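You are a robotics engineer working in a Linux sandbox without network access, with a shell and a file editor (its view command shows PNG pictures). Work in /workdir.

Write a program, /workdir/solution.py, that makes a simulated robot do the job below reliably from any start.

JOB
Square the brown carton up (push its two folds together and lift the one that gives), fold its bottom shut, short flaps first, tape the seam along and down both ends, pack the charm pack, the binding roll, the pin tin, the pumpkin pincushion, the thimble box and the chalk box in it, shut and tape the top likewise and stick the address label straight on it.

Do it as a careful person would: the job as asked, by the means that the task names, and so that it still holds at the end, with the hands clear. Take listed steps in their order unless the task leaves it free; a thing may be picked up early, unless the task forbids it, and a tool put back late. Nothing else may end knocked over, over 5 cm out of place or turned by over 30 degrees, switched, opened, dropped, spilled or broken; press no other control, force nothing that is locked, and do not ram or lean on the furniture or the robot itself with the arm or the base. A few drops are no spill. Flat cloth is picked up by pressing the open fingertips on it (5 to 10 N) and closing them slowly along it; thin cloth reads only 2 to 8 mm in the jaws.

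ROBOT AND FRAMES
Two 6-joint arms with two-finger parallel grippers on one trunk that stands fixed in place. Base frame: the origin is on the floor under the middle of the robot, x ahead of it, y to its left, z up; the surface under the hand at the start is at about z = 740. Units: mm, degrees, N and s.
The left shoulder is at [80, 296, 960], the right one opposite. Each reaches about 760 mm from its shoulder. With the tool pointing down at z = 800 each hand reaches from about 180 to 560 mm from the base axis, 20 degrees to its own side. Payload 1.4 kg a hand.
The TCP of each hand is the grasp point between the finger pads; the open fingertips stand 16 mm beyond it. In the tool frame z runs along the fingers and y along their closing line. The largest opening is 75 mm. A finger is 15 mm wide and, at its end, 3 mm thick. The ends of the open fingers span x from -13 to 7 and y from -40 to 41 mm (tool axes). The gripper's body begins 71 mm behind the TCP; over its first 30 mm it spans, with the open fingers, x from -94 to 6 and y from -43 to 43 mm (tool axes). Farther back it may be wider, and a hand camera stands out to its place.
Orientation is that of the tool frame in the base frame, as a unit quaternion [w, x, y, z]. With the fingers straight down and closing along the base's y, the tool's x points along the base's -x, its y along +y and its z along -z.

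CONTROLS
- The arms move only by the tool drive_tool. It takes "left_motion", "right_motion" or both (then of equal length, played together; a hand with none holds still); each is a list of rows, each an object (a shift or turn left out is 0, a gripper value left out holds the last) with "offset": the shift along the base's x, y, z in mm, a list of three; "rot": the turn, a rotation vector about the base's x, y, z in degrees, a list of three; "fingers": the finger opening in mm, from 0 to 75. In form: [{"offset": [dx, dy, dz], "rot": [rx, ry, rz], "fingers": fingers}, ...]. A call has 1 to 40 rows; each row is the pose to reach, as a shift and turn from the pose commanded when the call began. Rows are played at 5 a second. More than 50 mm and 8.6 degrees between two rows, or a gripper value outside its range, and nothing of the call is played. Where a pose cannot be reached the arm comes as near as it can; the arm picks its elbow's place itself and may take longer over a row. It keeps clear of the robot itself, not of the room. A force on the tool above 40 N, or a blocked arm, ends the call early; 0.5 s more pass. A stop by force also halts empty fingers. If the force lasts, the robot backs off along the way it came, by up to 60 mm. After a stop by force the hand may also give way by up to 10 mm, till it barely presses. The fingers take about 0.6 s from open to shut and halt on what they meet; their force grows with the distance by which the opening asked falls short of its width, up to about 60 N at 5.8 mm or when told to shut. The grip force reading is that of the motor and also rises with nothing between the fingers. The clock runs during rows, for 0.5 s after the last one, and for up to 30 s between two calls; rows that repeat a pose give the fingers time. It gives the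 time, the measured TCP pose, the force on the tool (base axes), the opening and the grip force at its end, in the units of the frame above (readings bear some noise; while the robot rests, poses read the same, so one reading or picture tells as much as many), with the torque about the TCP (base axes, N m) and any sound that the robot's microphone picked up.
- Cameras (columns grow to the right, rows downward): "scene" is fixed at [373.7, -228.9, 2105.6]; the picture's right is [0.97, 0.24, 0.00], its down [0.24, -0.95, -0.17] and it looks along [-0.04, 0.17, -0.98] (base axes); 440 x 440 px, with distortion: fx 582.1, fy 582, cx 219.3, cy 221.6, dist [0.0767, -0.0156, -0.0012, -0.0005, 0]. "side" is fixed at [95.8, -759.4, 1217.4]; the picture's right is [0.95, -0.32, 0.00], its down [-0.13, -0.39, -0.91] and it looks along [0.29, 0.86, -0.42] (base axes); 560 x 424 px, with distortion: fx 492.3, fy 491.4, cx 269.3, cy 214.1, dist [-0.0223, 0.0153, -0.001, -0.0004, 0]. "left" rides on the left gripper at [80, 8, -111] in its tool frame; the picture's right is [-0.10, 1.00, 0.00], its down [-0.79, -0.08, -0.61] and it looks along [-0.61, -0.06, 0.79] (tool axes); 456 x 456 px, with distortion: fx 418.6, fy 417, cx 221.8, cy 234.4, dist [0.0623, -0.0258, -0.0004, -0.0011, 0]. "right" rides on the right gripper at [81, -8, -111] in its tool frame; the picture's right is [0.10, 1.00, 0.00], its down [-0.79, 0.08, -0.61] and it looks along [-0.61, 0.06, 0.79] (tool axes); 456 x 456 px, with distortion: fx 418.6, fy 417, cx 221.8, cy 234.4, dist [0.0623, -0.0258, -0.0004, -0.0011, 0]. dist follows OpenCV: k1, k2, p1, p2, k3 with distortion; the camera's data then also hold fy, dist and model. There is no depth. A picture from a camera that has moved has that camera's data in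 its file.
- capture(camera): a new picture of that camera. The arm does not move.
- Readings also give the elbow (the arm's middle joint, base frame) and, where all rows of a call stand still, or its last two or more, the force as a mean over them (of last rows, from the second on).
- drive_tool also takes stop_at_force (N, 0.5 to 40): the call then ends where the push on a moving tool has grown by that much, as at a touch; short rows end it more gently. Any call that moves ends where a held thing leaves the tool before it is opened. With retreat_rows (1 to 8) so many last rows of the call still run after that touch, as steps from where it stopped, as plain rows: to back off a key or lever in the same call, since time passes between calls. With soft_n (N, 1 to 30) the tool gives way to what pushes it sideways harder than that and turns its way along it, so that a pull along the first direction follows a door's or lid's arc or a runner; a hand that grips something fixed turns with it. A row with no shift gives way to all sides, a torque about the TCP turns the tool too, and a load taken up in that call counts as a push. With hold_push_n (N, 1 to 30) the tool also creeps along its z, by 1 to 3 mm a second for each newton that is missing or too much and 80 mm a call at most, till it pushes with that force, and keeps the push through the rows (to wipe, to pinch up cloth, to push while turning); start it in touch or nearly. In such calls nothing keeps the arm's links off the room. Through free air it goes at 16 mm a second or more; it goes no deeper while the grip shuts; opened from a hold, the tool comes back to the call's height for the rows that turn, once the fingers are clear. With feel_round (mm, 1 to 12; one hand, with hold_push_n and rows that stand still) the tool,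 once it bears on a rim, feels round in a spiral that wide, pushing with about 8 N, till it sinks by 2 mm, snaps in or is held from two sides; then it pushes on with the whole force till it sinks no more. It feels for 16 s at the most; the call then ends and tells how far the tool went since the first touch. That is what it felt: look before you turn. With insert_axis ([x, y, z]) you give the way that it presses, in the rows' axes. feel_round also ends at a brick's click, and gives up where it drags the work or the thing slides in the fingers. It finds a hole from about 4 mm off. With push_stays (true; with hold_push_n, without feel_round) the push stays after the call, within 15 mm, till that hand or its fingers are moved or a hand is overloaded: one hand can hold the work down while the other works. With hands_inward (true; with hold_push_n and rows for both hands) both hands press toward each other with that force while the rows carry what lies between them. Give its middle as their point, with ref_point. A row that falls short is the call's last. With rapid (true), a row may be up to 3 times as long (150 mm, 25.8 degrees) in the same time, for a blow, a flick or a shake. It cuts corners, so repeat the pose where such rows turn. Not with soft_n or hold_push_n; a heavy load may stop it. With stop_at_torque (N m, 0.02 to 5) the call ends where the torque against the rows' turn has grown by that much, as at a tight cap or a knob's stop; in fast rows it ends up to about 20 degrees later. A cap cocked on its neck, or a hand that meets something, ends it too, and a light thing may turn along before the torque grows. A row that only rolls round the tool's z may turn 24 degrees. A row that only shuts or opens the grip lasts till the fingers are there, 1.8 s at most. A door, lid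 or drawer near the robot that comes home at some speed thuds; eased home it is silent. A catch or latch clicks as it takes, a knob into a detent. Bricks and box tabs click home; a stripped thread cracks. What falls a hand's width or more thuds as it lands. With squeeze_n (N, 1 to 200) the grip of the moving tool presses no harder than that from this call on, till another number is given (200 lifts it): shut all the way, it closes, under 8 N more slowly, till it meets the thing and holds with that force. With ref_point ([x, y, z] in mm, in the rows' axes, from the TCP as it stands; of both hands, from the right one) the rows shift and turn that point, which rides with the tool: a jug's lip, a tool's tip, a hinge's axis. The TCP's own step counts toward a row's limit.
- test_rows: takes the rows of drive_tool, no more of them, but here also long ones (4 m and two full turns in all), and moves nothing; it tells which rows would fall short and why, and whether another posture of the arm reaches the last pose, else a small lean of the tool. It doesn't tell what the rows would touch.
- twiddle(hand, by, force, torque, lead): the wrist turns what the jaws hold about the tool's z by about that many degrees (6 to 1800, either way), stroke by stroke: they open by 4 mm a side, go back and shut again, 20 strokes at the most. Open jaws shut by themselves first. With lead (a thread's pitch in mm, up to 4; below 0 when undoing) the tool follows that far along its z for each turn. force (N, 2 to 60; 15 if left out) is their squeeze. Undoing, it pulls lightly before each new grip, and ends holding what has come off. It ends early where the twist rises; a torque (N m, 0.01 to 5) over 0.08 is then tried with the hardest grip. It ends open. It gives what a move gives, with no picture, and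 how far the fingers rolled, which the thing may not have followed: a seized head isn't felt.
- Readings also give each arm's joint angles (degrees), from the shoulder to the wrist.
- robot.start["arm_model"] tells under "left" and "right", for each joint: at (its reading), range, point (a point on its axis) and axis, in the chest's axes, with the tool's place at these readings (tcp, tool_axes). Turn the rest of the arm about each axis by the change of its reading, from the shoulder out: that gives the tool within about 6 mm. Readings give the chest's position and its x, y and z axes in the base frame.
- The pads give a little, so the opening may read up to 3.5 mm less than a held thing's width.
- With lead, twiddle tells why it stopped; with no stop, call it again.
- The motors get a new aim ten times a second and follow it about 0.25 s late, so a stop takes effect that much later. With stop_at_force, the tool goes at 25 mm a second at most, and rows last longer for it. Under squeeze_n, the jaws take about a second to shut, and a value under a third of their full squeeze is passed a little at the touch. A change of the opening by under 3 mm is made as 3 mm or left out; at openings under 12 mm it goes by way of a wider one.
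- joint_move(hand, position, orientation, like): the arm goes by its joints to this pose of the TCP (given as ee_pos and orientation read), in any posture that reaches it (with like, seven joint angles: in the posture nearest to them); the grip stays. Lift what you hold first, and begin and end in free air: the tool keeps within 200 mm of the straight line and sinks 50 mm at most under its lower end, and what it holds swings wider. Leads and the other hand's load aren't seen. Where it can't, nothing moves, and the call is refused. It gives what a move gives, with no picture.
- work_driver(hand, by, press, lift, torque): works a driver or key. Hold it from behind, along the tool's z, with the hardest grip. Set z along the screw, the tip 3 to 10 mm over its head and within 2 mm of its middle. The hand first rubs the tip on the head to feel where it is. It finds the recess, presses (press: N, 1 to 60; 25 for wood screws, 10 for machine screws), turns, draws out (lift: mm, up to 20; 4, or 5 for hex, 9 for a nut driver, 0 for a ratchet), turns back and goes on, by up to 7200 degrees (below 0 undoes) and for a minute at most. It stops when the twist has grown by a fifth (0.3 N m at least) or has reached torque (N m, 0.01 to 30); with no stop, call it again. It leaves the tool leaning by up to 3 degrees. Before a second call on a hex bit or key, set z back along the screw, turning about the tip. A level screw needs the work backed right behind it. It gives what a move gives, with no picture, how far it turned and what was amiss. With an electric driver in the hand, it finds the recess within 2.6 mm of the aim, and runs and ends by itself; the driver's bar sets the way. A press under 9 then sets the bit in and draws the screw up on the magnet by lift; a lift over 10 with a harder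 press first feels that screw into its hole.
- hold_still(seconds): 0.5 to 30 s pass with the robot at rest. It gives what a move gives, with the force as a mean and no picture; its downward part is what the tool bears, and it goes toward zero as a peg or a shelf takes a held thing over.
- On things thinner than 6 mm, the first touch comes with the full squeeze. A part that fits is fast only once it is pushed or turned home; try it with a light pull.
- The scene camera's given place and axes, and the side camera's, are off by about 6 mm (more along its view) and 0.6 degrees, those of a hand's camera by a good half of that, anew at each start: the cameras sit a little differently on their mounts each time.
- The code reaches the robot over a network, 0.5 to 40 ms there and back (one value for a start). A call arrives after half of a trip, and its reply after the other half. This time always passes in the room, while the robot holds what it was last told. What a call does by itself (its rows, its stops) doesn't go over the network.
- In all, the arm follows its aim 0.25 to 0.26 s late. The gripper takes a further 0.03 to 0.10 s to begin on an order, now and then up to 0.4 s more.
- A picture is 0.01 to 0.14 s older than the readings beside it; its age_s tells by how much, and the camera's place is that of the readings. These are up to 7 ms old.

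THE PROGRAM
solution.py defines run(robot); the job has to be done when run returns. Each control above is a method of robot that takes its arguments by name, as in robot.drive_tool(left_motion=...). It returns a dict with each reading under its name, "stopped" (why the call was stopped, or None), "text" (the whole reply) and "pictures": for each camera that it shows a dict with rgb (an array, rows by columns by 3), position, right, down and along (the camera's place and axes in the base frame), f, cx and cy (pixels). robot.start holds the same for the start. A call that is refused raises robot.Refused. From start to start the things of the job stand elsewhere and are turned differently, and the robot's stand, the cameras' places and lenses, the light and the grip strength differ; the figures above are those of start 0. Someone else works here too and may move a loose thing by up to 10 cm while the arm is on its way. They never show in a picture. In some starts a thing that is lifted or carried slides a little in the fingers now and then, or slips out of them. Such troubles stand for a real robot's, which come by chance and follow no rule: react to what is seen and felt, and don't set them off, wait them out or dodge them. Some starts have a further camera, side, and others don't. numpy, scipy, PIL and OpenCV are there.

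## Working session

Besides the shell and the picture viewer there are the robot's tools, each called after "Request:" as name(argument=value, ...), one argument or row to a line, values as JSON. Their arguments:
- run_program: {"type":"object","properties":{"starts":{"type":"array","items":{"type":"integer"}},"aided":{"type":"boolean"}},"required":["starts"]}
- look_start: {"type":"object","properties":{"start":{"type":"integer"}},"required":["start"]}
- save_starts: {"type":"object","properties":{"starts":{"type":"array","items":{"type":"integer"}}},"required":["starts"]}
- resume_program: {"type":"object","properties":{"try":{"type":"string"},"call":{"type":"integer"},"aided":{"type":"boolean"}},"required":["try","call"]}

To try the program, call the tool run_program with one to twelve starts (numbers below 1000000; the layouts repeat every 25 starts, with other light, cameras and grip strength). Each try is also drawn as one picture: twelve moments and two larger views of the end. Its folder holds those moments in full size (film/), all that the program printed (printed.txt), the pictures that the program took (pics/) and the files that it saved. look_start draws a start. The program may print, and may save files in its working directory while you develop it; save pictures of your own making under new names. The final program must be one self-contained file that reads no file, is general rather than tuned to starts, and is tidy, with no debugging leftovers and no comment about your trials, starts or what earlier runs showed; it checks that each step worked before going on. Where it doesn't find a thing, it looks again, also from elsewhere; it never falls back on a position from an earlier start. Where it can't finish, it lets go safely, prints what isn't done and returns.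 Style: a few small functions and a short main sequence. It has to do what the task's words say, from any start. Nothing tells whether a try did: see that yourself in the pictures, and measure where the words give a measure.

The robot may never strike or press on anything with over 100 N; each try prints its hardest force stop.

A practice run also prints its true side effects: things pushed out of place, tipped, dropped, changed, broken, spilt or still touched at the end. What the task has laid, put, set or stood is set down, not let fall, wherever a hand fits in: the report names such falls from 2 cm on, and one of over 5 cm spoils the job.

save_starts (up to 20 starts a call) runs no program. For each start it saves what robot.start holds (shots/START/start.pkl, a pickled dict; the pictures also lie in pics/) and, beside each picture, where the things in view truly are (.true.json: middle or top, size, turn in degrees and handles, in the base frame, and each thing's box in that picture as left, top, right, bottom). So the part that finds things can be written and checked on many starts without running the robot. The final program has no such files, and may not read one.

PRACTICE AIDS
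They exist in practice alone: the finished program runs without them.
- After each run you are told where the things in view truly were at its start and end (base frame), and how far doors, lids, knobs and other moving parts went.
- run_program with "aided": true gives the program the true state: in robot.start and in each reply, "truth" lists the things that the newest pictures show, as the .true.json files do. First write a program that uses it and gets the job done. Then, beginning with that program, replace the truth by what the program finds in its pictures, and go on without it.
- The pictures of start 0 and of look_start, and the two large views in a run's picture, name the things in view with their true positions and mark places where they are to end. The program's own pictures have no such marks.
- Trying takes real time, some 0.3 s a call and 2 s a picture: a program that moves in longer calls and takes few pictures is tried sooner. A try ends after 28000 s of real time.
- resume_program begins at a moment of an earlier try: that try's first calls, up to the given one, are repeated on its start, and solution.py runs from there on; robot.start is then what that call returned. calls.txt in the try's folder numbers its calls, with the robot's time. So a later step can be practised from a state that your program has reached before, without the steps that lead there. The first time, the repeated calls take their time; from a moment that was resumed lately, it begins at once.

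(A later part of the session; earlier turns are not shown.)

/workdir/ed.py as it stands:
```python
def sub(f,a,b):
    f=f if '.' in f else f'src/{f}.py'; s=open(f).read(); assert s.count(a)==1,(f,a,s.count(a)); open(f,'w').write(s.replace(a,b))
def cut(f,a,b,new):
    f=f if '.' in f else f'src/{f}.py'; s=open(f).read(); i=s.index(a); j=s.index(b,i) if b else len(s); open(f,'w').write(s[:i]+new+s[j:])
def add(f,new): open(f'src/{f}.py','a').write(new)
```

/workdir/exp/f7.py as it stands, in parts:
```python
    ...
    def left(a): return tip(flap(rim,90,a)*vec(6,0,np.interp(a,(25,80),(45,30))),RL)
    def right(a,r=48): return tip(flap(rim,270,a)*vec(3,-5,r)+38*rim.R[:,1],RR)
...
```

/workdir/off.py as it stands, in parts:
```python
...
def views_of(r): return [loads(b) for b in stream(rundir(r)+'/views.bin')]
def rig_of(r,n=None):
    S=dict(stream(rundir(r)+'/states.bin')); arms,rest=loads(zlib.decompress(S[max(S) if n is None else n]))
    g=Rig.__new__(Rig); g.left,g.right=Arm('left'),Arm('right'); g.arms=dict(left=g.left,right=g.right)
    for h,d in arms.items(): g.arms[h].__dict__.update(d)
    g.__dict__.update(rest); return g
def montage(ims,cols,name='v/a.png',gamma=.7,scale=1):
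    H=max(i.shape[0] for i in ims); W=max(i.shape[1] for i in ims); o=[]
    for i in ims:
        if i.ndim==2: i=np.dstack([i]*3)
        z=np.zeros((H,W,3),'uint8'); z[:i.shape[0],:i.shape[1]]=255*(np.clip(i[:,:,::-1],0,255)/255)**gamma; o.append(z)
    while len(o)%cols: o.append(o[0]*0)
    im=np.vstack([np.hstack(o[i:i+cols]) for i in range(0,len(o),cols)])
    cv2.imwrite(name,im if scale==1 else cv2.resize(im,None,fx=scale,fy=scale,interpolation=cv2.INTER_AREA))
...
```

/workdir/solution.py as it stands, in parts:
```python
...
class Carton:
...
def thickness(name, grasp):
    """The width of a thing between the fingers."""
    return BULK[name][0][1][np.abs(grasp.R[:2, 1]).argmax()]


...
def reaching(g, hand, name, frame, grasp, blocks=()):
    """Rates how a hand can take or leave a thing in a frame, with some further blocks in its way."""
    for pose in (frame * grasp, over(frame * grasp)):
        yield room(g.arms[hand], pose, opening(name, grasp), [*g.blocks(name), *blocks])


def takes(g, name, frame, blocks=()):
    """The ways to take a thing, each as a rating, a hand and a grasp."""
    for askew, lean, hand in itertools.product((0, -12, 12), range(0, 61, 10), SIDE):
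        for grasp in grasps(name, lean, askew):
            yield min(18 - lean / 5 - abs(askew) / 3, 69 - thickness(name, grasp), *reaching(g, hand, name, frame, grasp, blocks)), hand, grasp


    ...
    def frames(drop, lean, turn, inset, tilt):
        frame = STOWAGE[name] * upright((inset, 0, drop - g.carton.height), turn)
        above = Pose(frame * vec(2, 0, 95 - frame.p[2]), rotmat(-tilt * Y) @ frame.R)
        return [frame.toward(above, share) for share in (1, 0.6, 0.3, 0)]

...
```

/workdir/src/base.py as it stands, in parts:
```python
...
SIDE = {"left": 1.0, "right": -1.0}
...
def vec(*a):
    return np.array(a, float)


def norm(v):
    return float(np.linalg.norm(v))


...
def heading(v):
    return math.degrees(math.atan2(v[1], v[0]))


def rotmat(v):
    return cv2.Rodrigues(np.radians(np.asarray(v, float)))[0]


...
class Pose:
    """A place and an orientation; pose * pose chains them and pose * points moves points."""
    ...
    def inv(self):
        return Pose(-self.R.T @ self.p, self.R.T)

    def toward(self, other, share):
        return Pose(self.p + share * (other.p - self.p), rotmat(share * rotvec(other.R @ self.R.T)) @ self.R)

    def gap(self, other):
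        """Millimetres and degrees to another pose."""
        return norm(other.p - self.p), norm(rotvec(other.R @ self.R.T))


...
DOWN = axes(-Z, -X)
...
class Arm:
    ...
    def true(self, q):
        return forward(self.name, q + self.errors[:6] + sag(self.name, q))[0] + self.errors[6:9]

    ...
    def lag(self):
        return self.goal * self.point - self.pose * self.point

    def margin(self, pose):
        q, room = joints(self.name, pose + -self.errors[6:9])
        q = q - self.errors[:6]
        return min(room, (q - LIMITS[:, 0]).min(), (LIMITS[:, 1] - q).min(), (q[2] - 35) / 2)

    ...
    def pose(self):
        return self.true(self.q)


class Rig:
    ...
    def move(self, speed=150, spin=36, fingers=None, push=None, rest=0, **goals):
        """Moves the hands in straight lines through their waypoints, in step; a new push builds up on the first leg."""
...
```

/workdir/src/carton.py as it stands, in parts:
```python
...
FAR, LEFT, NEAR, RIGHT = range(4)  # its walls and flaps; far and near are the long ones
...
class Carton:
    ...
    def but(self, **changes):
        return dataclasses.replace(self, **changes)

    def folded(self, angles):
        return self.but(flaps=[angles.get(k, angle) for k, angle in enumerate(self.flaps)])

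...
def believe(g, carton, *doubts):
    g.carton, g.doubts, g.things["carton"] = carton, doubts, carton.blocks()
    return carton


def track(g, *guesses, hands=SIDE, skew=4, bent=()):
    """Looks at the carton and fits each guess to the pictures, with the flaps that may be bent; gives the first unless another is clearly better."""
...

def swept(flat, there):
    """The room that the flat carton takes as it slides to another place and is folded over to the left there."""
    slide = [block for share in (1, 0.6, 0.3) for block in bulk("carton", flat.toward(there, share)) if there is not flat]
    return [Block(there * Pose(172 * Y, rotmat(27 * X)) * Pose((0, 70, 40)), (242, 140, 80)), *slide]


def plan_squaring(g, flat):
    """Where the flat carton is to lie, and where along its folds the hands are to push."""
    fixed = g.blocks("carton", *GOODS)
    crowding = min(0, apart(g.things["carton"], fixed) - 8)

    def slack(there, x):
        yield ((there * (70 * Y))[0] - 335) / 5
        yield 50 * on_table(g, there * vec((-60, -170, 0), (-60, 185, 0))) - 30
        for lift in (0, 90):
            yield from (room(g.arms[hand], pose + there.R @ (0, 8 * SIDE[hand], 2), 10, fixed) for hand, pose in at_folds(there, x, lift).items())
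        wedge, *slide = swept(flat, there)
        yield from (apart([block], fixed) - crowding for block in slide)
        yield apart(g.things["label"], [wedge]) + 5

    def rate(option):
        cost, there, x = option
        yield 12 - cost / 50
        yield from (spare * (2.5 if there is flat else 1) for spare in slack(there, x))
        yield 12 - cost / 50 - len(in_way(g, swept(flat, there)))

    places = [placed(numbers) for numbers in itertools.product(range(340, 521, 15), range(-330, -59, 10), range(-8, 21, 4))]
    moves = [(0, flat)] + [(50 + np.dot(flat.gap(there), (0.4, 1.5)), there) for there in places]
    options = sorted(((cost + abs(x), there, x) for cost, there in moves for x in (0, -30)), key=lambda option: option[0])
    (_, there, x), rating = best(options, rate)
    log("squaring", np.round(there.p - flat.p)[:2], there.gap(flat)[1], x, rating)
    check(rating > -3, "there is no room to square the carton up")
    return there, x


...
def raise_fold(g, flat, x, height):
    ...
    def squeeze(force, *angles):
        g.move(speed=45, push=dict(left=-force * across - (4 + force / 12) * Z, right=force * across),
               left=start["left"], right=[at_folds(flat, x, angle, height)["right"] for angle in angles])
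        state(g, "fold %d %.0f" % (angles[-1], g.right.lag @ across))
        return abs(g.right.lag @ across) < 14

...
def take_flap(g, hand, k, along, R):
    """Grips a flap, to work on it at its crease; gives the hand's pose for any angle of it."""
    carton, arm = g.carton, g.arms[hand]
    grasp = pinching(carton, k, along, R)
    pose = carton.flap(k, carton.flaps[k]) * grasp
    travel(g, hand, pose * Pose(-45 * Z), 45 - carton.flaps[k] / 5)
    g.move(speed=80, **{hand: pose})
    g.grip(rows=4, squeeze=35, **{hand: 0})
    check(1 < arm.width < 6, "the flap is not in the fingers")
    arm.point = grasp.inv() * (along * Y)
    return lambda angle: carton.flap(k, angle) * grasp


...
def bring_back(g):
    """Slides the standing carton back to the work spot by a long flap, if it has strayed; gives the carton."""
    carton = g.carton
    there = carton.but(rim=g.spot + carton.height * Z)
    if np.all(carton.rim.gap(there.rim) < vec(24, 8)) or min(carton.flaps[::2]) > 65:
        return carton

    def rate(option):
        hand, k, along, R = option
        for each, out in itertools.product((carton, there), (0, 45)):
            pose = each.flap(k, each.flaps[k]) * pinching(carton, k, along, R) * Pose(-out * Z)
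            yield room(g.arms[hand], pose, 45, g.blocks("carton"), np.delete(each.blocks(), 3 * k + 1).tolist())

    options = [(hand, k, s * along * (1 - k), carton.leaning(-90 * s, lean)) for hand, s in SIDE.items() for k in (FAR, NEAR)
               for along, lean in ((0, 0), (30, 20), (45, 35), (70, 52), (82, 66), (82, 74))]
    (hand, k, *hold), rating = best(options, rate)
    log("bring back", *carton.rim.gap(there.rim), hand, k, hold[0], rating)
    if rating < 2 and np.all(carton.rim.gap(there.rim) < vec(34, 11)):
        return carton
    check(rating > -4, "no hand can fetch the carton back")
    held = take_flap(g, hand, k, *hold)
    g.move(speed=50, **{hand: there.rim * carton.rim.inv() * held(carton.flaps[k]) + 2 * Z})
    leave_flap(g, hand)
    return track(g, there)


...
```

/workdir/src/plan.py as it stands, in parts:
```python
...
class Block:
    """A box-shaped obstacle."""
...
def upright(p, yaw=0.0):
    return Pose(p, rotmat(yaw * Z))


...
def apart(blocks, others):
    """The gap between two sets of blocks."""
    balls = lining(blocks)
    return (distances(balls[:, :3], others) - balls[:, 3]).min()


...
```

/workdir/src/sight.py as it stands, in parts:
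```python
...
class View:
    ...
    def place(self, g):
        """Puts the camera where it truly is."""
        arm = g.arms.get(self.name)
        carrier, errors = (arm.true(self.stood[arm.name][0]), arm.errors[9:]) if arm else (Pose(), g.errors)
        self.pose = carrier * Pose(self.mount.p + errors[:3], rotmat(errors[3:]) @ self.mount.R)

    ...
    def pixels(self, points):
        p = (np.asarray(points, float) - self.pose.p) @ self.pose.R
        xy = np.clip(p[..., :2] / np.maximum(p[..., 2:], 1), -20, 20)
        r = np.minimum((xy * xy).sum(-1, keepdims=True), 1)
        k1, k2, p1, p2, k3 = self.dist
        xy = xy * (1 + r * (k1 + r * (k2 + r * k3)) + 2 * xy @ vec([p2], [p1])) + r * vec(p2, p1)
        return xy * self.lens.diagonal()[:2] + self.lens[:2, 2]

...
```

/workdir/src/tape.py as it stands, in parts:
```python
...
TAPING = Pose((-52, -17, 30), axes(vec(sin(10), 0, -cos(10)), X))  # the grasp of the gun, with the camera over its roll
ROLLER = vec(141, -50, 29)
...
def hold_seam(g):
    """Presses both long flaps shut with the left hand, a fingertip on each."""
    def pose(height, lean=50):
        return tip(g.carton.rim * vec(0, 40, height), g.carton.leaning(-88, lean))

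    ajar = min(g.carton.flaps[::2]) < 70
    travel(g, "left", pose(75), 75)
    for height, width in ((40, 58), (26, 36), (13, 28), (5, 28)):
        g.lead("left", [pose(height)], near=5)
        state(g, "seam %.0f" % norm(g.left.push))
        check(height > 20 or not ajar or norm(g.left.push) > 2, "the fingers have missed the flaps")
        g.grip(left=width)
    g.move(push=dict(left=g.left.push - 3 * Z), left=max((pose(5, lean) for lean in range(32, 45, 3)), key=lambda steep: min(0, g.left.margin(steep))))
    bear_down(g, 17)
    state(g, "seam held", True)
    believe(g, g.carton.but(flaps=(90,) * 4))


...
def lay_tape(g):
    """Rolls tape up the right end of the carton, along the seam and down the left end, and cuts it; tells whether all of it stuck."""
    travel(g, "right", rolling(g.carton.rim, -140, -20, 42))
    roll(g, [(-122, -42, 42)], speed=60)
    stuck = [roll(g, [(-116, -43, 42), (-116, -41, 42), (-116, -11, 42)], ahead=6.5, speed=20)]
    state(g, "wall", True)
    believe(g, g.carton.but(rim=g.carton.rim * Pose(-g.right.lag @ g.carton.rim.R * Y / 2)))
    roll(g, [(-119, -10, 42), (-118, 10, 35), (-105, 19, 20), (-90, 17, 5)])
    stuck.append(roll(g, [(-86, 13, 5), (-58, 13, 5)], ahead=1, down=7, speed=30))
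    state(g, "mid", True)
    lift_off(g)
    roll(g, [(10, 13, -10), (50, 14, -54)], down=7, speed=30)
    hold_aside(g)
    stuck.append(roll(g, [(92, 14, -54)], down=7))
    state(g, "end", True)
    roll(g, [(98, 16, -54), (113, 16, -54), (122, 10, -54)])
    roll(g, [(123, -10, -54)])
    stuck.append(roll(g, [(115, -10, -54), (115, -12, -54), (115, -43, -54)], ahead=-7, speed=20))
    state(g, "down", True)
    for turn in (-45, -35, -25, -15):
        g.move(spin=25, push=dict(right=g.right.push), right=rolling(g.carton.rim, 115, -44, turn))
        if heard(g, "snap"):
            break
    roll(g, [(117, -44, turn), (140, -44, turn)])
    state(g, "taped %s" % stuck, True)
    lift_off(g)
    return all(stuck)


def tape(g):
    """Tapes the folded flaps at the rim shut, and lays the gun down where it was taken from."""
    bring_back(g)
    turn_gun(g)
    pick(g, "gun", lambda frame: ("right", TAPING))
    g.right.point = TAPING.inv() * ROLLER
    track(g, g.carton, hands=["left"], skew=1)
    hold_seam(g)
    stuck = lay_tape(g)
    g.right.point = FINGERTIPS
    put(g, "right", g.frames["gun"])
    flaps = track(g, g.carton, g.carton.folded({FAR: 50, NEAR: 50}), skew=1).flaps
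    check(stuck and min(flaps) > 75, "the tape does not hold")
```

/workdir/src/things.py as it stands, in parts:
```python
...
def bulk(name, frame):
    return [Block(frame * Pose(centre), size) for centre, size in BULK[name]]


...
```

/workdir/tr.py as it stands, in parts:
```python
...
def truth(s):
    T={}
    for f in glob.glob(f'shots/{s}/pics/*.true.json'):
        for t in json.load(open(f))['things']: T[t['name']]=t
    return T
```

View /workdir/v/a.png

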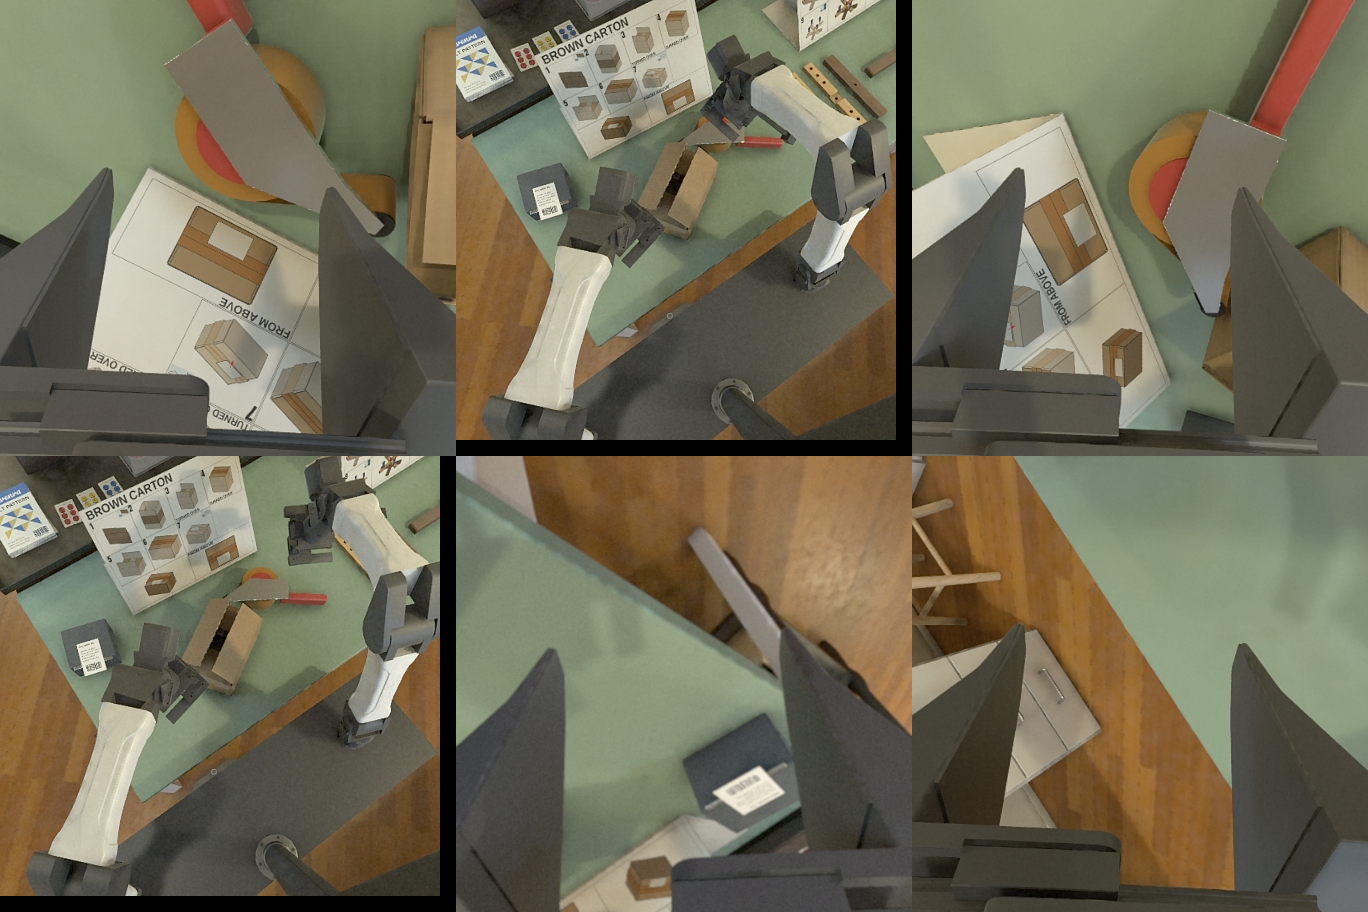

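```bash
cd /workdir && grep -E '^(717|718|719|720|744|745|746) ' runs/096_start143/calls.txt | cut -c1-300; cat > /tmp/a.py <<'E'
exec(open('/workdir/off.py').read())
for n in (717,718,719,723,744,745):
    g=rig_of('096_143',n); a=g.right; print(n,np.round(a.q),np.round(a.pose.p),np.round(a.force),np.round(a.lag),a.width)
g=rig_of('096_143',745); print(np.round(g.carton.rim.inv()*(g.right.pose*(TAPING.inv()*ROLLER))), np.round(g.right.pose.R[:,2]@g.carton.rim.R,2))
V=[v for v in views_of('096_143') if 709<v.n<745]
print([(v.n,v.name) for v in V], [(np.round(v.truth['red tape gun']['centre']),v.truth['red tape gun']['yaw'],v.truth['red tape gun']['tilt']) for v in V if 'red tape gun' in v.truth])
g=rig_of('096_143',723); F=g.right.pose*TAPING.inv(); print(np.round(F*vec(0,0,29)),heading(F.R[:,0]),F.R[2])
montage([v.rgb for v in V[:6]],4,scale=.7)
E
python3 /tmp/a.py
```

```text
717 1560.1 s drive_tool
718 1562.3 s drive_tool
719 1564.2 s drive_tool
720 1568.2 s drive_tool
744 1597.2 s capture
745 1603.1 s drive_tool
746 1604.3 s drive_tool
717 [-49.  38. 108.  26.  81. 116.] [ 388. -567.  771.] [-2.  3.  2.] [-1.  0. -1.] 46.0
718 [-49.  38. 108.  25.  81. 116.] [ 388. -567.  771.] [-1. -0.  1.] [-1.  0. -1.] 21.8
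719 [-49.  29. 104.  38.  81. 116.] [ 382. -567.  837.] [ 1.  0. -4.] [-3. -2.  3.] 21.8
723 [-49.  29. 104.  38.  81. 116.] [ 382. -568.  837.] [-0. -0. -5.] [-3. -2.  2.] 21.8
744 [-49.  29. 104.  38.  81. 115.] [ 382. -568.  838.] [ 1. -0. -5.] [-4. -1.  1.] 21.8
745 [-36.  34.  99. -31.  27.  30.] [ 564. -469.  980.] [0. 0. 0.] [0. 0. 0.] 0.0
[   9. -147.   29.] [ 1.  -0.1 -0.1]
[(713, 'scene'), (715, 'right'), (722, 'left'), (723, 'scene')] [(array([ 444., -536.,  769.]), 14.0, 0), (array([ 444., -536.,  769.]), 14.0, 0), (array([ 438., -536.,  835.]), 14.0, 0), (array([ 438., -536.,  835.]), 14.0, 0)]
[ 428. -539.  836.] 13.57088893601755 [ 0. -0.  1.]
```

View /workdir/v/a.png

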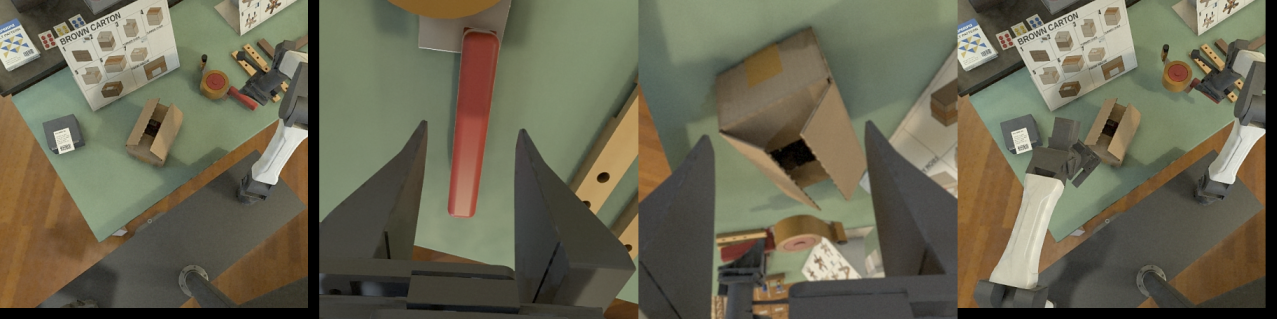

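```bash
cd /workdir; pkill -f dry.py; python3 - <<'E'
from ed import *
sub('carton','return abs(g.right.lag @ across) < 14','return -32 < g.right.lag @ across < 12')
sub('carton','''for along, lean in ((0, 0), (30, 20), (45, 35), (70, 52), (82, 66), (82, 74))]''','''for along, lean in ((0, 0), (30, 20), (45, 35), (70, 52), (82, 66), (82, 74)) if lean < 40 or carton.flaps[2 - int(s)] > 60]''')
cut('carton','def swept(','def plan_squaring','''def swept(flat, there):
    """The room that the flat carton takes as it slides to another place, is folded over to the left there and is tipped up."""
    slide = [block for share in (1, 0.6, 0.3) for block in bulk("carton", flat.toward(there, share)) if there is not flat]
    folding = Block(there * Pose(172 * Y, rotmat(27 * X)) * Pose((0, 70, 40)), (242, 140, 80))
    tipping = Block(there * Pose((121, 75, 0), rotmat(-40 * Y)) * Pose((72, 0, 10)), (150, 214, 20))
    return [*slide, folding, tipping]


''')
sub('carton','''        wedge, *slide = swept(flat, there)
''','''        *slide, folding, tipping = swept(flat, there)
''')
sub('carton','''        yield apart(g.things["label"], [wedge]) + 5
''','''        yield apart(g.things["label"], [folding]) + 5
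        yield max(1, apart([tipping], fixed))
''')
sub('tape','believe(g, g.carton.but(flaps=(90,) * 4))','believe(g, g.carton.but(flaps=(90,) * 4), g.carton.but(flaps=(52, 87) * 2))')
sub('tape','* Y / 2)))','* Y / 2)), *g.doubts)')
sub('tape','track(g, g.carton, g.carton.folded({FAR: 50, NEAR: 50}), skew=1)','track(g, g.carton, *g.doubts, skew=1)')
E
./mk; grep -n -E 'chalk|still|TROUBLE' runs/096_start147/log.txt | cut -c1-110 | sed -n '1,44p'; cat > /tmp/a.py <<'E'
exec(open('/workdir/off.py').read())
V=[v for v in views_of('096_147') if 220<v.n<258]
print([(v.n,v.name[0],*np.int32(v.truth['chalk box']['centre'][:2]).tolist(),v.truth['chalk box']['yaw']) for v in V if 'chalk box' in v.truth])
montage([v.rgb for v in V[2:10]],4,scale=.7)
E
python3 /tmp/a.py
```

```text
6:chalk box [580.5 11.4 85.7] 0.69 0.61
15:chalk box [577.7 13.9 85.9] 0.69 0.70
29:still [-0.6 -0.2 0. ] 0.71
35:still [-0.2 0.5 -0.4] 0.72
41:still [-0.5 1. -0.8] 0.70
47:still [-1.3 1.3 -0.7] 0.60
53:still [-1.6 1.2 -0.5] 0.60
57:still [-0.5 0.4 -0.2] 0.72
63:shift chalk l [580. 132.] 3
64:chalk box [581.2 14.6 85.3] 0.68 0.69
65:shift chalk l [580. 132.] 2.7
66:#229 took chalk box carton[480 -164 742] y-86 t0 BW=173 LW=6 RW=6
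67:chalk box [585.7 13.5 81.6] 0.67 0.65
68:shift chalk l [580. 132.] -2.4
69:chalk box [587.8 13.9 81.6] 0.52 0.75
70:shift chalk l [580. 132.] -2.9
71:#242 took chalk box 
72:chalk box [594.7 12.6 77.7] 0.64 0.66
73:shift chalk l [580. 132.] -3.0
74:chalk box [597.9 11. 140.4] 0.43 0.29
75:shift chalk r [652. -84.] 3
76:#257 took chalk box 
77:chalk box [592.9 18.1 57.9] 0.56 0.71
78:shift chalk l [580. 132.] -3.9
79:still [-1. 0.9 -0.7] 0.63
85:shift chalk l [580. 132.] -3.9
86:still [-1.5 1.8 -1.1] 0.54
90:shift chalk l [580. 132.] -3.9
93:still [-2.2 0.6 -0.7] 0.57
95:TROUBLE the carton does not open
99:shift chalk l [580. 132.] -3.9
100:still [-1.3 -0.6 -0.4] 0.73
110:shift chalk l [628. -84.] -2.2
111:chalk box [597.2 17.3 114. ] 0.47 0.28
112:shift chalk r [628. -132.] 2.2
113:#380 took chalk box 
114:chalk box [581.4 31.5 48. ] 0.57 0.65
115:shift chalk r [628. -84.] -2.0
116:chalk box [581.9 34.4 48.2] 0.68 0.69
117:shift chalk r [628. -84.] -2.3
118:#397 took chalk box 
121:still [-0.7 -0. -0.4] 0.56
128:shift chalk r [628. -108.] 7.1
129:chalk box [630.2 -84.9 50.4] 0.71 0.62
[(221, 'r', 591, 14, 86.0), (222, 's', 591, 14, 86.0), (225, 's', 591, 14, 86.0), (227, 'l', 591, 14, 86.0), (235, 'l', 598, 14, 81.0), (236, 's', 598, 14, 81.0), (238, 's', 598, 14, 81.0), (240, 'l', 598, 14, 81.0), (248, 'l', 607, 13, 77.0), (249, 's', 607, 13, 77.0), (251, 's', 607, 13, 77.0), (253, 'l', 607, 13, 77.0)]
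```

View /workdir/v/a.png

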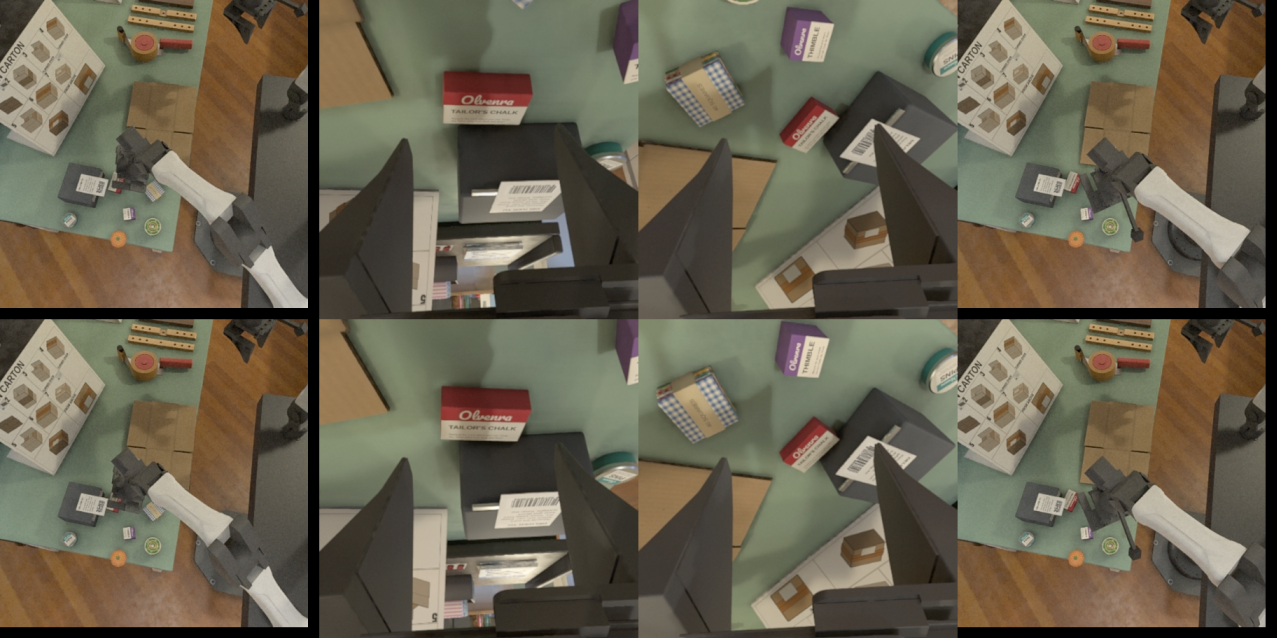

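```bash
cd /workdir && cat > /tmp/a.py <<'E'
exec(open('/workdir/off.py').read())
for n in (228,229,230,241,242,243):
    g=rig_of('096_147',n); a=g.left; print(n,np.round(a.q),np.round(a.pose.p),np.round(a.pose.R[:,2],2),np.round(a.force),np.round(a.lag),a.width)
g=rig_of('096_147',222); F=g.frames['chalk box']; print(F.p,g.frames['label'].p,np.round(g.left.errors,1))
T=sorted([(round(r,1),h,round(thickness('chalk box',gr)),np.round((F*gr).R[:,2],2).tolist(),round(g.arms[h].margin(F*gr))) for r,h,gr in takes(g,'chalk box',F)],reverse=True)
for t in [t for t in T if t[2]<50][:5]: print(t)
for r in ('096_147','096_143','096_139','096_148','096_146'):
  g=rig_of(r,100); V=views_of(r); ims=[]
  for h in SIDE:
    v=[v for v in V if v.name==h and v.stood[h][1]>74][3]; v.place(g); im=v.rgb.copy()
    P=v.pixels(g.arms[h].true(v.stood[h][0])*np.array([(x,y,16) for y in(-37.5,37.5) for x in (7,-7)]))
    im=cv2.resize(im,None,fx=2,fy=2)
    for p in P: cv2.circle(im,np.int32(p*2+.5),2,(255,255,0),-1)
    globals().setdefault('I',[]).append(np.hstack([im[290:450,180:340],im[290:450,540:700]]))
montage(I,4)
E
python3 /tmp/a.py
```

```text
228 [ 36.  53.  60.  40. 109.  42.] [514.   4. 835.] [ 0.5  0.1 -0.9] [-3.  1.  1.] [ 1.  2. -2.] 75.0
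229 [ 35.  60.  65.  15. 116.  36.] [576.   9. 777.] [ 0.7  0.1 -0.8] [-3.  2.  3.] [ -3.   4. -13.] 75.0
230 [ 35.  60.  65.  15. 116.  36.] [576.  10. 777.] [ 0.7  0.1 -0.8] [-2.  1.  2.] [ -3.   4. -14.] 75.0
241 [ 35.  53.  60.  39. 107.  37.] [521.   8. 835.] [ 0.5  0.  -0.9] [-1.  1. -0.] [ 1.  2. -2.] 75.0
242 [ 34.  61.  65.  13. 113.  32.] [581.   8. 777.] [ 0.7  0.  -0.8] [-2.  1.  2.] [ -2.   5. -13.] 75.0
243 [ 34.  61.  65.  13. 113.  32.] [581.   8. 777.] [ 0.7  0.  -0.8] [-2.  1.  2.] [ -2.   5. -14.] 75.0
[577.7  13.9 740. ] [640.3  52.5 740. ] [-0.4 -0.4  0.3  4.7 -0.  -1.9  7.2 -2.7  1.1  2.3 -3.4 -0.7 -0.1 -0.1  0.1]
(np.float64(-6.7), 'right', 42, [0.21, 0.74, -0.64], 14)
(np.float64(-8.1), 'right', 42, [0.18, 0.62, -0.77], 6)
(np.float64(-9.9), 'left', 42, [0.09, -0.64, -0.77], 7)
(np.float64(-10.9), 'right', 42, [0.06, 0.76, -0.64], 5)
(np.float64(-16.7), 'left', 42, [0.12, -0.86, -0.5], 18)
```

View /workdir/v/a.png

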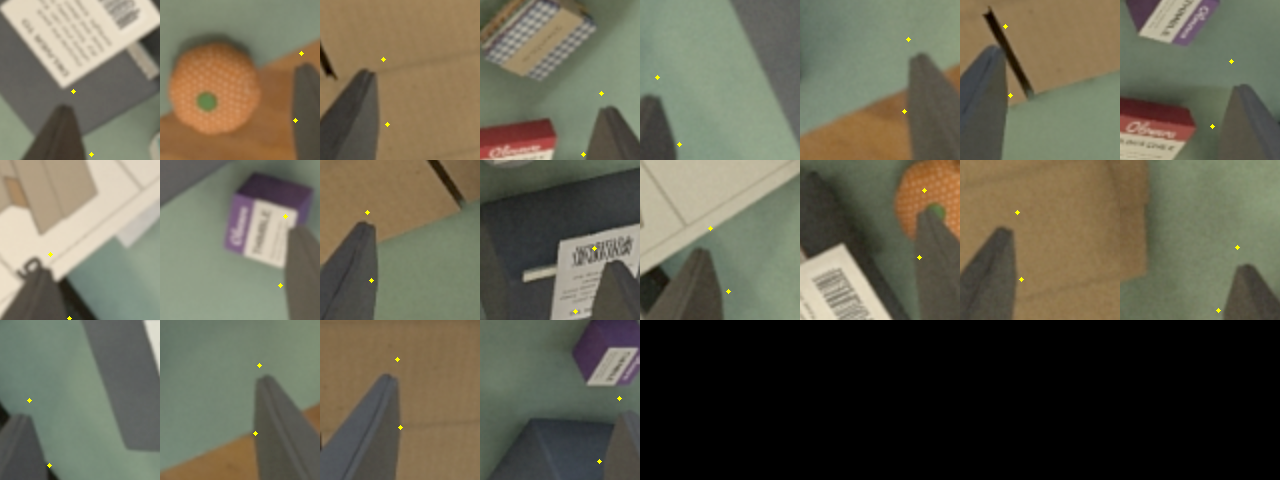

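```bash
cd /workdir && python3 - <<'E'
from ed import *
sub('goods','''        g.move(speed=80, **{hand: pose})
        if norm(arm.lag) < 10:
''','''        g.move(speed=80, **{hand: arm.goal.toward(pose, 0.7)})
        g.move(speed=60, **{hand: pose + arm.lag.clip(-5, 5) * (X + Y)})
        if arm.pose.gap(pose)[0] < 10:
''')
E
cat > /tmp/a.py <<'E'
exec(open('/workdir/off.py').read())
g=rig_of('096_147',222); F=g.frames['chalk box']; n='chalk box'
for short in (10,18):
  T=[]
  for yaw,ask,lean,h in itertools.product((0,180),(0,-12,12),range(0,61,10),SIDE):
    gr=upright(20*Z,yaw)*Pose(-short*X)*upright(0*X,ask)*Pose(R=rotmat(-lean*Y)@DOWN)*Pose((4,0,-8))
    T.append((round(min(reaching(g,h,n,F,gr)),1),h,ask,lean,np.round(list(reaching(g,h,n,F,gr))).tolist()))
  print(short,sorted(T)[-3:])
E
python3 /tmp/a.py; ./mk; timeout 500 python3 -u dry.py 'steps(g,1,1,tries=False)' v | sed 's/still \[0 0 0\] 100; //g; s/drag [0-9]* [0-9]*; //g; s/squaring/SQ/g; s/shift //g; s/ \[[0-9]* -*[0-9]*\]//g' | cut -c1-170
```

```text
10 [(np.float64(-6.7), 'right', -12, 50, [-7.0, 19.0]), (np.float64(-6.7), 'right', 0, 50, [-7.0, 8.0]), (np.float64(-6.2), 'right', -12, 40, [-6.0, 11.0])]
18 [(np.float64(-6.7), 'right', -12, 50, [-7.0, 19.0]), (np.float64(-6.7), 'right', 0, 50, [-7.0, 8.0]), (np.float64(-3.6), 'right', -12, 40, [-4.0, 12.0])]
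0 SQ 0 -30 6; still [0 0 0] 100 
1 SQ [-113 -26] 60 0 8; SQ 0 0 12; still [0 0 0] 100 
2 SQ [-27 3] 18 0 9; charm l 12; SQ [-27 13] 18 0 10; SQ 0 0 12; still [0 0 0] 100 
3 SQ 0 -30 9; pumpk r 12; pin t l 10; SQ 0 -30 11; still [0 0 0] 100 
4 SQ 0 -30 10; thimb l 12; SQ 0 -30 11; still [0 0 0] 100 
5 SQ [-9 8] 17 -30 9; thimb r 12; SQ [-9 8] 17 -30 10; SQ 0 -30 11; still [0 0 0] 100 
6 SQ 0 -30 10; thimb l 12; pumpk r -11; SQ 0 -30 11; pumpk r -11; still [0 0 0] 100 
7 SQ 13 -30 5; bindi r 2; charm r -3; TIGHT pick:8 rbody 2; TIGHT pick:10 rbody 2; TIGHT put:8 rbody -3; SQ 13 -30 5; SQ 0 -30 11; still [0 0 0] 100 
8 SQ [-56 -11] 3 0 9; chalk l 12; SQ [-11 9] 11 0 10; charm l 12; SQ [-56 9] 3 0 10; SQ 0 0 12; still [0 0 0] 100 
9 SQ 0 0 11; thimb l 12; SQ 0 0 12; still [0 0 0] 100 
10 SQ [-42 -3] 1 -30 10; SQ 0 -30 11; still [0 0 0] 100 
11 SQ 13 -30 8; pumpk l 12; thimb r 11; SQ 17 -30 9; SQ 0 -30 11; still [0 0 0] 100 
12 SQ [-13 5] 4 0 10; bindi l 12; pumpk r 10; SQ 0 -30 11; still [0 0 0] 100 
13 SQ [-9 -26] 18 0 10; SQ 0 0 12; still [0 0 0] 100 
14 SQ 10 -30 5; charm l 12; pin t l 11; SQ 10 -30 5; SQ 0 -30 11; still [0 0 0] 100 
15 SQ [-38 24] 1 0 11; pumpk l 12; chalk r 9; thimb l 1; TIGHT pick:8 lJ 1; TIGHT pick:10 lJ 1; SQ 0 -30 11; still [0 0 0] 100 
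16 SQ 0 0 11; thimb r 10; SQ 0 0 11; SQ 0 0 12; still [0 0 0] 100 
17 SQ [-32 -23] 27 -30 9; pumpk r 12; SQ [-32 -33] 35 0 9; SQ 0 0 12; still [0 0 0] 100 
18 SQ 8 0 9; charm l 12; SQ 4 -30 10; SQ 0 -30 11; still [0 0 0] 100 
19 SQ 0 0 7; TIGHT drag:24 rbody -2; TIGHT drag:26 rbody -2; SQ 0 0 12; still [0 0 0] 100 
20 SQ 0 -30 11; still [0 0 0] 100 
21 SQ [-31 2] 10 0 9; charm l 12; SQ [-31 2] 10 0 10; SQ 0 0 12; still [0 0 0] 100 
22 SQ 0 0 12; thimb r 5; SQ 0 0 12; TIGHT raise_fold:20 rJ -6 
23 SQ [-48 11] 8 -30 9; charm l 12; SQ [-48 21] 8 -30 10; SQ 0 -30 11; chalk l -1; TIGHT pick:8 lbody -1; TIGHT pick:10 lbody -1; SQ 0 -30 11; still [0 0 0] 100 
24 SQ 20 0 10; SQ 0 0 12; still [0 0 0] 100 
low: 
max s/calls/pics/cpu [156  72  24  51]
```

Request:
run_program(
  starts=[139,147,148,131,149,150,157,158,159,160,161,154],
  aided=true,
)

```text
start 139: the program ran to its end; ended at 1935 s after 918 calls; force stops 0; side effects: none; picture: runs/097_start139/film.png
truly, at the start (base frame, mm): brown carton middle [330.0, -141.0, 742.0], turned -72.0 degrees; charm pack middle [303.0, 19.0, 752.0], turned -86.0 degrees; brown carton inside top [288.0, -154.0, 813.0], turned -72.0 degrees; binding roll middle [305.0, 120.0, 759.0], turned 17.0 degrees; pin tin middle [422.0, 15.0, 750.0], turned 6.0 degrees; pumpkin pincushion middle [430.0, 195.0, 756.0], turned 174.0 degrees; thimble box middle [551.0, 173.0, 756.0], turned -132.0 degrees; chalk box middle [397.0, 101.0, 750.0], turned -145.0 degrees; address label middle [502.0, 63.0, 815.0], turned -84.0 degrees; brown carton left wall middle [321.0, -112.0, 748.0], turned to 2.0 degrees (shut 90.0, open 0.0); brown carton left bottom flap middle [242.0, -137.0, 748.0], turned to 0.0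 degrees (shut 90.0, open 0.0); brown carton front bottom flap middle [248.0, -167.0, 742.0], turned to 0.0 degrees (shut 90.0, open 0.0); brown carton left top flap middle [399.0, -87.0, 748.0], turned to 0.0 degrees (shut 90.0, open 0.0); brown carton front top flap middle [412.0, -114.0, 742.0], turned to 0.0 degrees (shut 90.0, open 0.0); brown carton back wall middle [372.0, -274.0, 751.0], turned to 178.0 degrees (shut 90.0, open 0.0); brown carton back bottom flap middle [290.0, -300.0, 751.0], turned to 0.0 degrees (shut 90.0, open 0.0)
truly, at the end (base frame, mm): brown carton middle [497.0, -148.0, 792.0], turned -52.0 degrees; address label middle [386.0, -183.0, 845.0], turned -144.0 degrees; red tape gun middle [433.0, -472.0, 769.0], turned 12.0 degrees; swift arm middle [418.0, -643.0, 748.0], turned 0.0 degrees; brown carton back wall middle [384.0, -236.0, 792.0], turned to 90.2 degrees (shut 90.0, open 0.0); brown carton back top flap middle [412.0, -215.0, 843.0], turned to 90.2 degrees (shut 90.0, open 0.0); brown carton right top flap middle [481.0, -244.0, 839.0], turned to 89.9 degrees (shut 90.0, open 0.0); swift arm middle [418.0, -705.0, 748.0], turned 0.0 degrees; brown carton right wall middle [503.0, -273.0, 792.0], turned to 89.8 degrees (shut 90.0, open 0.0); brown carton left top flap middle [399.0, -140.0, 839.0], turned to 89.9 degrees (shut 90.0, open 0.0); brown carton front top flap middle [468.0, -170.0, 843.0], turned to 90.2 degrees (shut 90.0, open 0.0); upper swift foot middle [418.0, -770.0, 750.0], turned 0.0 degrees; brown carton left wall middle [377.0, -112.0, 792.0], turned to 89.8 degrees (shut 90.0, open 0.0)
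truly, parts that move: brown carton left wall turns from 90 (shut) to 0 (open) degrees: 2 at the start, 2 to 104.8 on the way, 89.8 at the end; brown carton left bottom flap turns from 90 (shut) to 0 (open) degrees: 0 at the start, 0 to 127.4 on the way, 89.8 at the end; brown carton front bottom flap turns from 90 (shut) to 0 (open) degrees: 0 at the start, -1.4 to 90.4 on the way, 90 at the end; brown carton left top flap turns from 90 (shut) to 0 (open) degrees: 0 at the start, 0 to 125.4 on the way, 89.9 at the end; brown carton front top flap turns from 90 (shut) to 0 (open) degrees: 0 at the start, 0 to 90.3 on the way, 90.2 at the end; brown carton back wall turns from 90 (shut) to 0 (open) degrees: 178 at the start, 45 to 178 on the way, 90.2 at the end; brown carton back bottom flap turns from 90 (shut) to 0 (open) degrees: 0 at the start, -1.2 to 90.3 on the way, 90 at the end; brown carton right bottom flap turns from 90 (shut) to 0 (open) degrees: -0 at the start, -0.2 to 135 on the way, 89.7 at the end
The job is done.

start 147: the program ran to its end; ended at 1923 s after 897 calls; force stops 0; side effects: none; picture: runs/097_start147/film.png
truly, at the start (base frame, mm): brown carton middle [488.0, -194.0, 742.0], turned -89.0 degrees; charm pack middle [462.0, 22.0, 752.0], turned 50.0 degrees; brown carton inside top [444.0, -195.0, 813.0], turned -89.0 degrees; binding roll middle [443.0, 138.0, 759.0], turned -135.0 degrees; pin tin middle [714.0, 164.0, 750.0], turned -120.0 degrees; pumpkin pincushion middle [543.0, 193.0, 756.0], turned 29.0 degrees; thimble box middle [670.0, -79.0, 756.0], turned 127.0 degrees; chalk box middle [591.0, 14.0, 750.0], turned 86.0 degrees; address label middle [655.0, 51.0, 815.0], turned -91.0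 degrees; brown carton left bottom flap middle [405.0, -165.0, 748.0], turned to 0.0 degrees (shut 90.0, open 0.0); brown carton front bottom flap middle [402.0, -196.0, 742.0], turned to 0.0 degrees (shut 90.0, open 0.0); brown carton back bottom flap middle [405.0, -335.0, 751.0], turned to 0.0 degrees (shut 90.0, open 0.0); brown carton left wall middle [487.0, -164.0, 748.0], turned to 2.0 degrees (shut 90.0, open 0.0); brown carton right bottom flap middle [409.0, -365.0, 744.0], turned to -0.0 degrees (shut 90.0, open 0.0); brown carton back wall middle [491.0, -334.0, 751.0], turned to 178.0 degrees (shut 90.0, open 0.0); brown carton right wall middle [492.0, -364.0, 744.0], turned to 2.0 degrees (shut 90.0, open 0.0)
truly, at the end (base frame, mm): brown carton middle [508.0, -138.0, 792.0], turned -53.0 degrees; address label middle [398.0, -172.0, 845.0], turned -143.0 degrees; brown carton back wall middle [394.0, -225.0, 792.0], turned to 90.3 degrees (shut 90.0, open 0.0); brown carton back top flap middle [422.0, -204.0, 843.0], turned to 90.2 degrees (shut 90.0, open 0.0); brown carton right top flap middle [491.0, -234.0, 839.0], turned to 89.9 degrees (shut 90.0, open 0.0); brown carton right wall middle [512.0, -263.0, 792.0], turned to 89.7 degrees (shut 90.0, open 0.0); brown carton back bottom flap middle [422.0, -204.0, 742.0], turned to 90.0 degrees (shut 90.0, open 0.0); brown carton left top flap middle [411.0, -129.0, 839.0], turned to 89.9 degrees (shut 90.0, open 0.0); brown carton front top flap middle [479.0, -160.0, 843.0], turned to 90.2 degrees (shut 90.0, open 0.0); red tape gun middle [575.0, -566.0, 769.0], turned 6.0 degrees
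truly, parts that move: brown carton left bottom flap turns from 90 (shut) to 0 (open) degrees: 0 at the start, -0.2 to 133.8 on the way, 89.7 at the end; brown carton front bottom flap turns from 90 (shut) to 0 (open) degrees: 0 at the start, -1.4 to 90.4 on the way, 90 at the end; brown carton back bottom flap turns from 90 (shut) to 0 (open) degrees: 0 at the start, -0.7 to 90.3 on the way, 90 at the end; brown carton left wall turns from 90 (shut) to 0 (open) degrees: 2 at the start, 2 to 103.3 on the way, 89.7 at the end; brown carton right bottom flap turns from 90 (shut) to 0 (open) degrees: -0 at the start, -0 to 136.5 on the way, 89.7 at the end; brown carton back wall turns from 90 (shut) to 0 (open) degrees: 178 at the start, 45 to 178 on the way, 90.3 at the end; brown carton right wall turns from 90 (shut) to 0 (open) degrees: 2 at the start, 2 to 135 on the way, 89.7 at the end; brown carton left top flap turns from 90 (shut) to 0 (open) degrees: 0 at the start, -0.7 to 123.4 on the way, 89.9 at the end
The job is done.

start 148: the program ran to its end; ended at 1974 s after 941 calls; force stops 0; side effects: none; picture: runs/097_start148/film.png
truly, at the start (base frame, mm): brown carton middle [427.0, -111.0, 742.0], turned -86.0 degrees; charm pack middle [390.0, 44.0, 752.0], turned 77.0 degrees; brown carton inside top [383.0, -115.0, 813.0], turned -86.0 degrees; binding roll middle [288.0, 202.0, 759.0], turned 51.0 degrees; pin tin middle [397.0, 133.0, 750.0], turned 104.0 degrees; pumpkin pincushion middle [510.0, 176.0, 756.0], turned -98.0 degrees; thimble box middle [507.0, 258.0, 756.0], turned 38.0 degrees; chalk box middle [244.0, -28.0, 750.0], turned -90.0 degrees; address label middle [586.0, 187.0, 815.0], turned -89.0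 degrees; brown carton left bottom flap middle [343.0, -88.0, 748.0], turned to 0.0 degrees (shut 90.0, open 0.0); brown carton front bottom flap middle [341.0, -118.0, 742.0], turned to 0.0 degrees (shut 90.0, open 0.0); brown carton back bottom flap middle [352.0, -257.0, 751.0], turned to 0.0 degrees (shut 90.0, open 0.0); brown carton left wall middle [425.0, -81.0, 748.0], turned to 2.0 degrees (shut 90.0, open 0.0); brown carton back wall middle [438.0, -251.0, 751.0], turned to 178.0 degrees (shut 90.0, open 0.0); brown carton left top flap middle [507.0, -75.0, 748.0], turned to 0.0 degrees (shut 90.0, open 0.0); brown carton front top flap middle [513.0, -105.0, 742.0], turned to 0.0 degrees (shut 90.0, open 0.0)
truly, at the end (base frame, mm): brown carton middle [488.0, -152.0, 792.0], turned -53.0 degrees; address label middle [382.0, -188.0, 845.0], turned -142.0 degrees; red tape gun middle [410.0, -439.0, 769.0], turned 9.0 degrees; swift arm middle [418.0, -593.0, 748.0], turned 0.0 degrees; brown carton back wall middle [374.0, -239.0, 792.0], turned to 90.4 degrees (shut 90.0, open 0.0); brown carton back top flap middle [403.0, -218.0, 843.0], turned to 90.2 degrees (shut 90.0, open 0.0); swift arm middle [418.0, -655.0, 748.0], turned 0.0 degrees; brown carton right top flap middle [471.0, -248.0, 839.0], turned to 89.9 degrees (shut 90.0, open 0.0); upper swift foot middle [418.0, -720.0, 750.0], turned 0.0 degrees; brown carton right wall middle [493.0, -276.0, 792.0], turned to 89.6 degrees (shut 90.0, open 0.0); brown carton left top flap middle [391.0, -143.0, 839.0], turned to 89.9 degrees (shut 90.0, open 0.0); brown carton front top flap middle [460.0, -173.0, 843.0], turned to 90.2 degrees (shut 90.0, open 0.0); brown carton left wall middle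 [370.0, -114.0, 792.0], turned to 89.6 degrees (shut 90.0, open 0.0)
truly, parts that move: brown carton left bottom flap turns from 90 (shut) to 0 (open) degrees: 0 at the start, -0.7 to 135.5 on the way, 89.7 at the end; brown carton front bottom flap turns from 90 (shut) to 0 (open) degrees: 0 at the start, -1.6 to 90.4 on the way, 90 at the end; brown carton back bottom flap turns from 90 (shut) to 0 (open) degrees: 0 at the start, -3.5 to 90.3 on the way, 90 at the end; brown carton left wall turns from 90 (shut) to 0 (open) degrees: 2 at the start, 2 to 102.3 on the way, 89.6 at the end; brown carton back wall turns from 90 (shut) to 0 (open) degrees: 178 at the start, 45 to 178 on the way, 90.4 at the end; brown carton left top flap turns from 90 (shut) to 0 (open) degrees: 0 at the start, -0.9 to 122 on the way, 89.9 at the end; brown carton front top flap turns from 90 (shut) to 0 (open) degrees: 0 at the start, -0.8 to 90.3 on the way, 90.2 at the end; brown carton back top flap turns from 90 (shut) to 0 (open) degrees: 0 at the start, -1.4 to 90.3 on the way, 90.2 at the end
The job is done.

start 131: the program ran to its end; ended at 1898 s after 904 calls; force stops 0; side effects: none; picture: runs/097_start131/film.png
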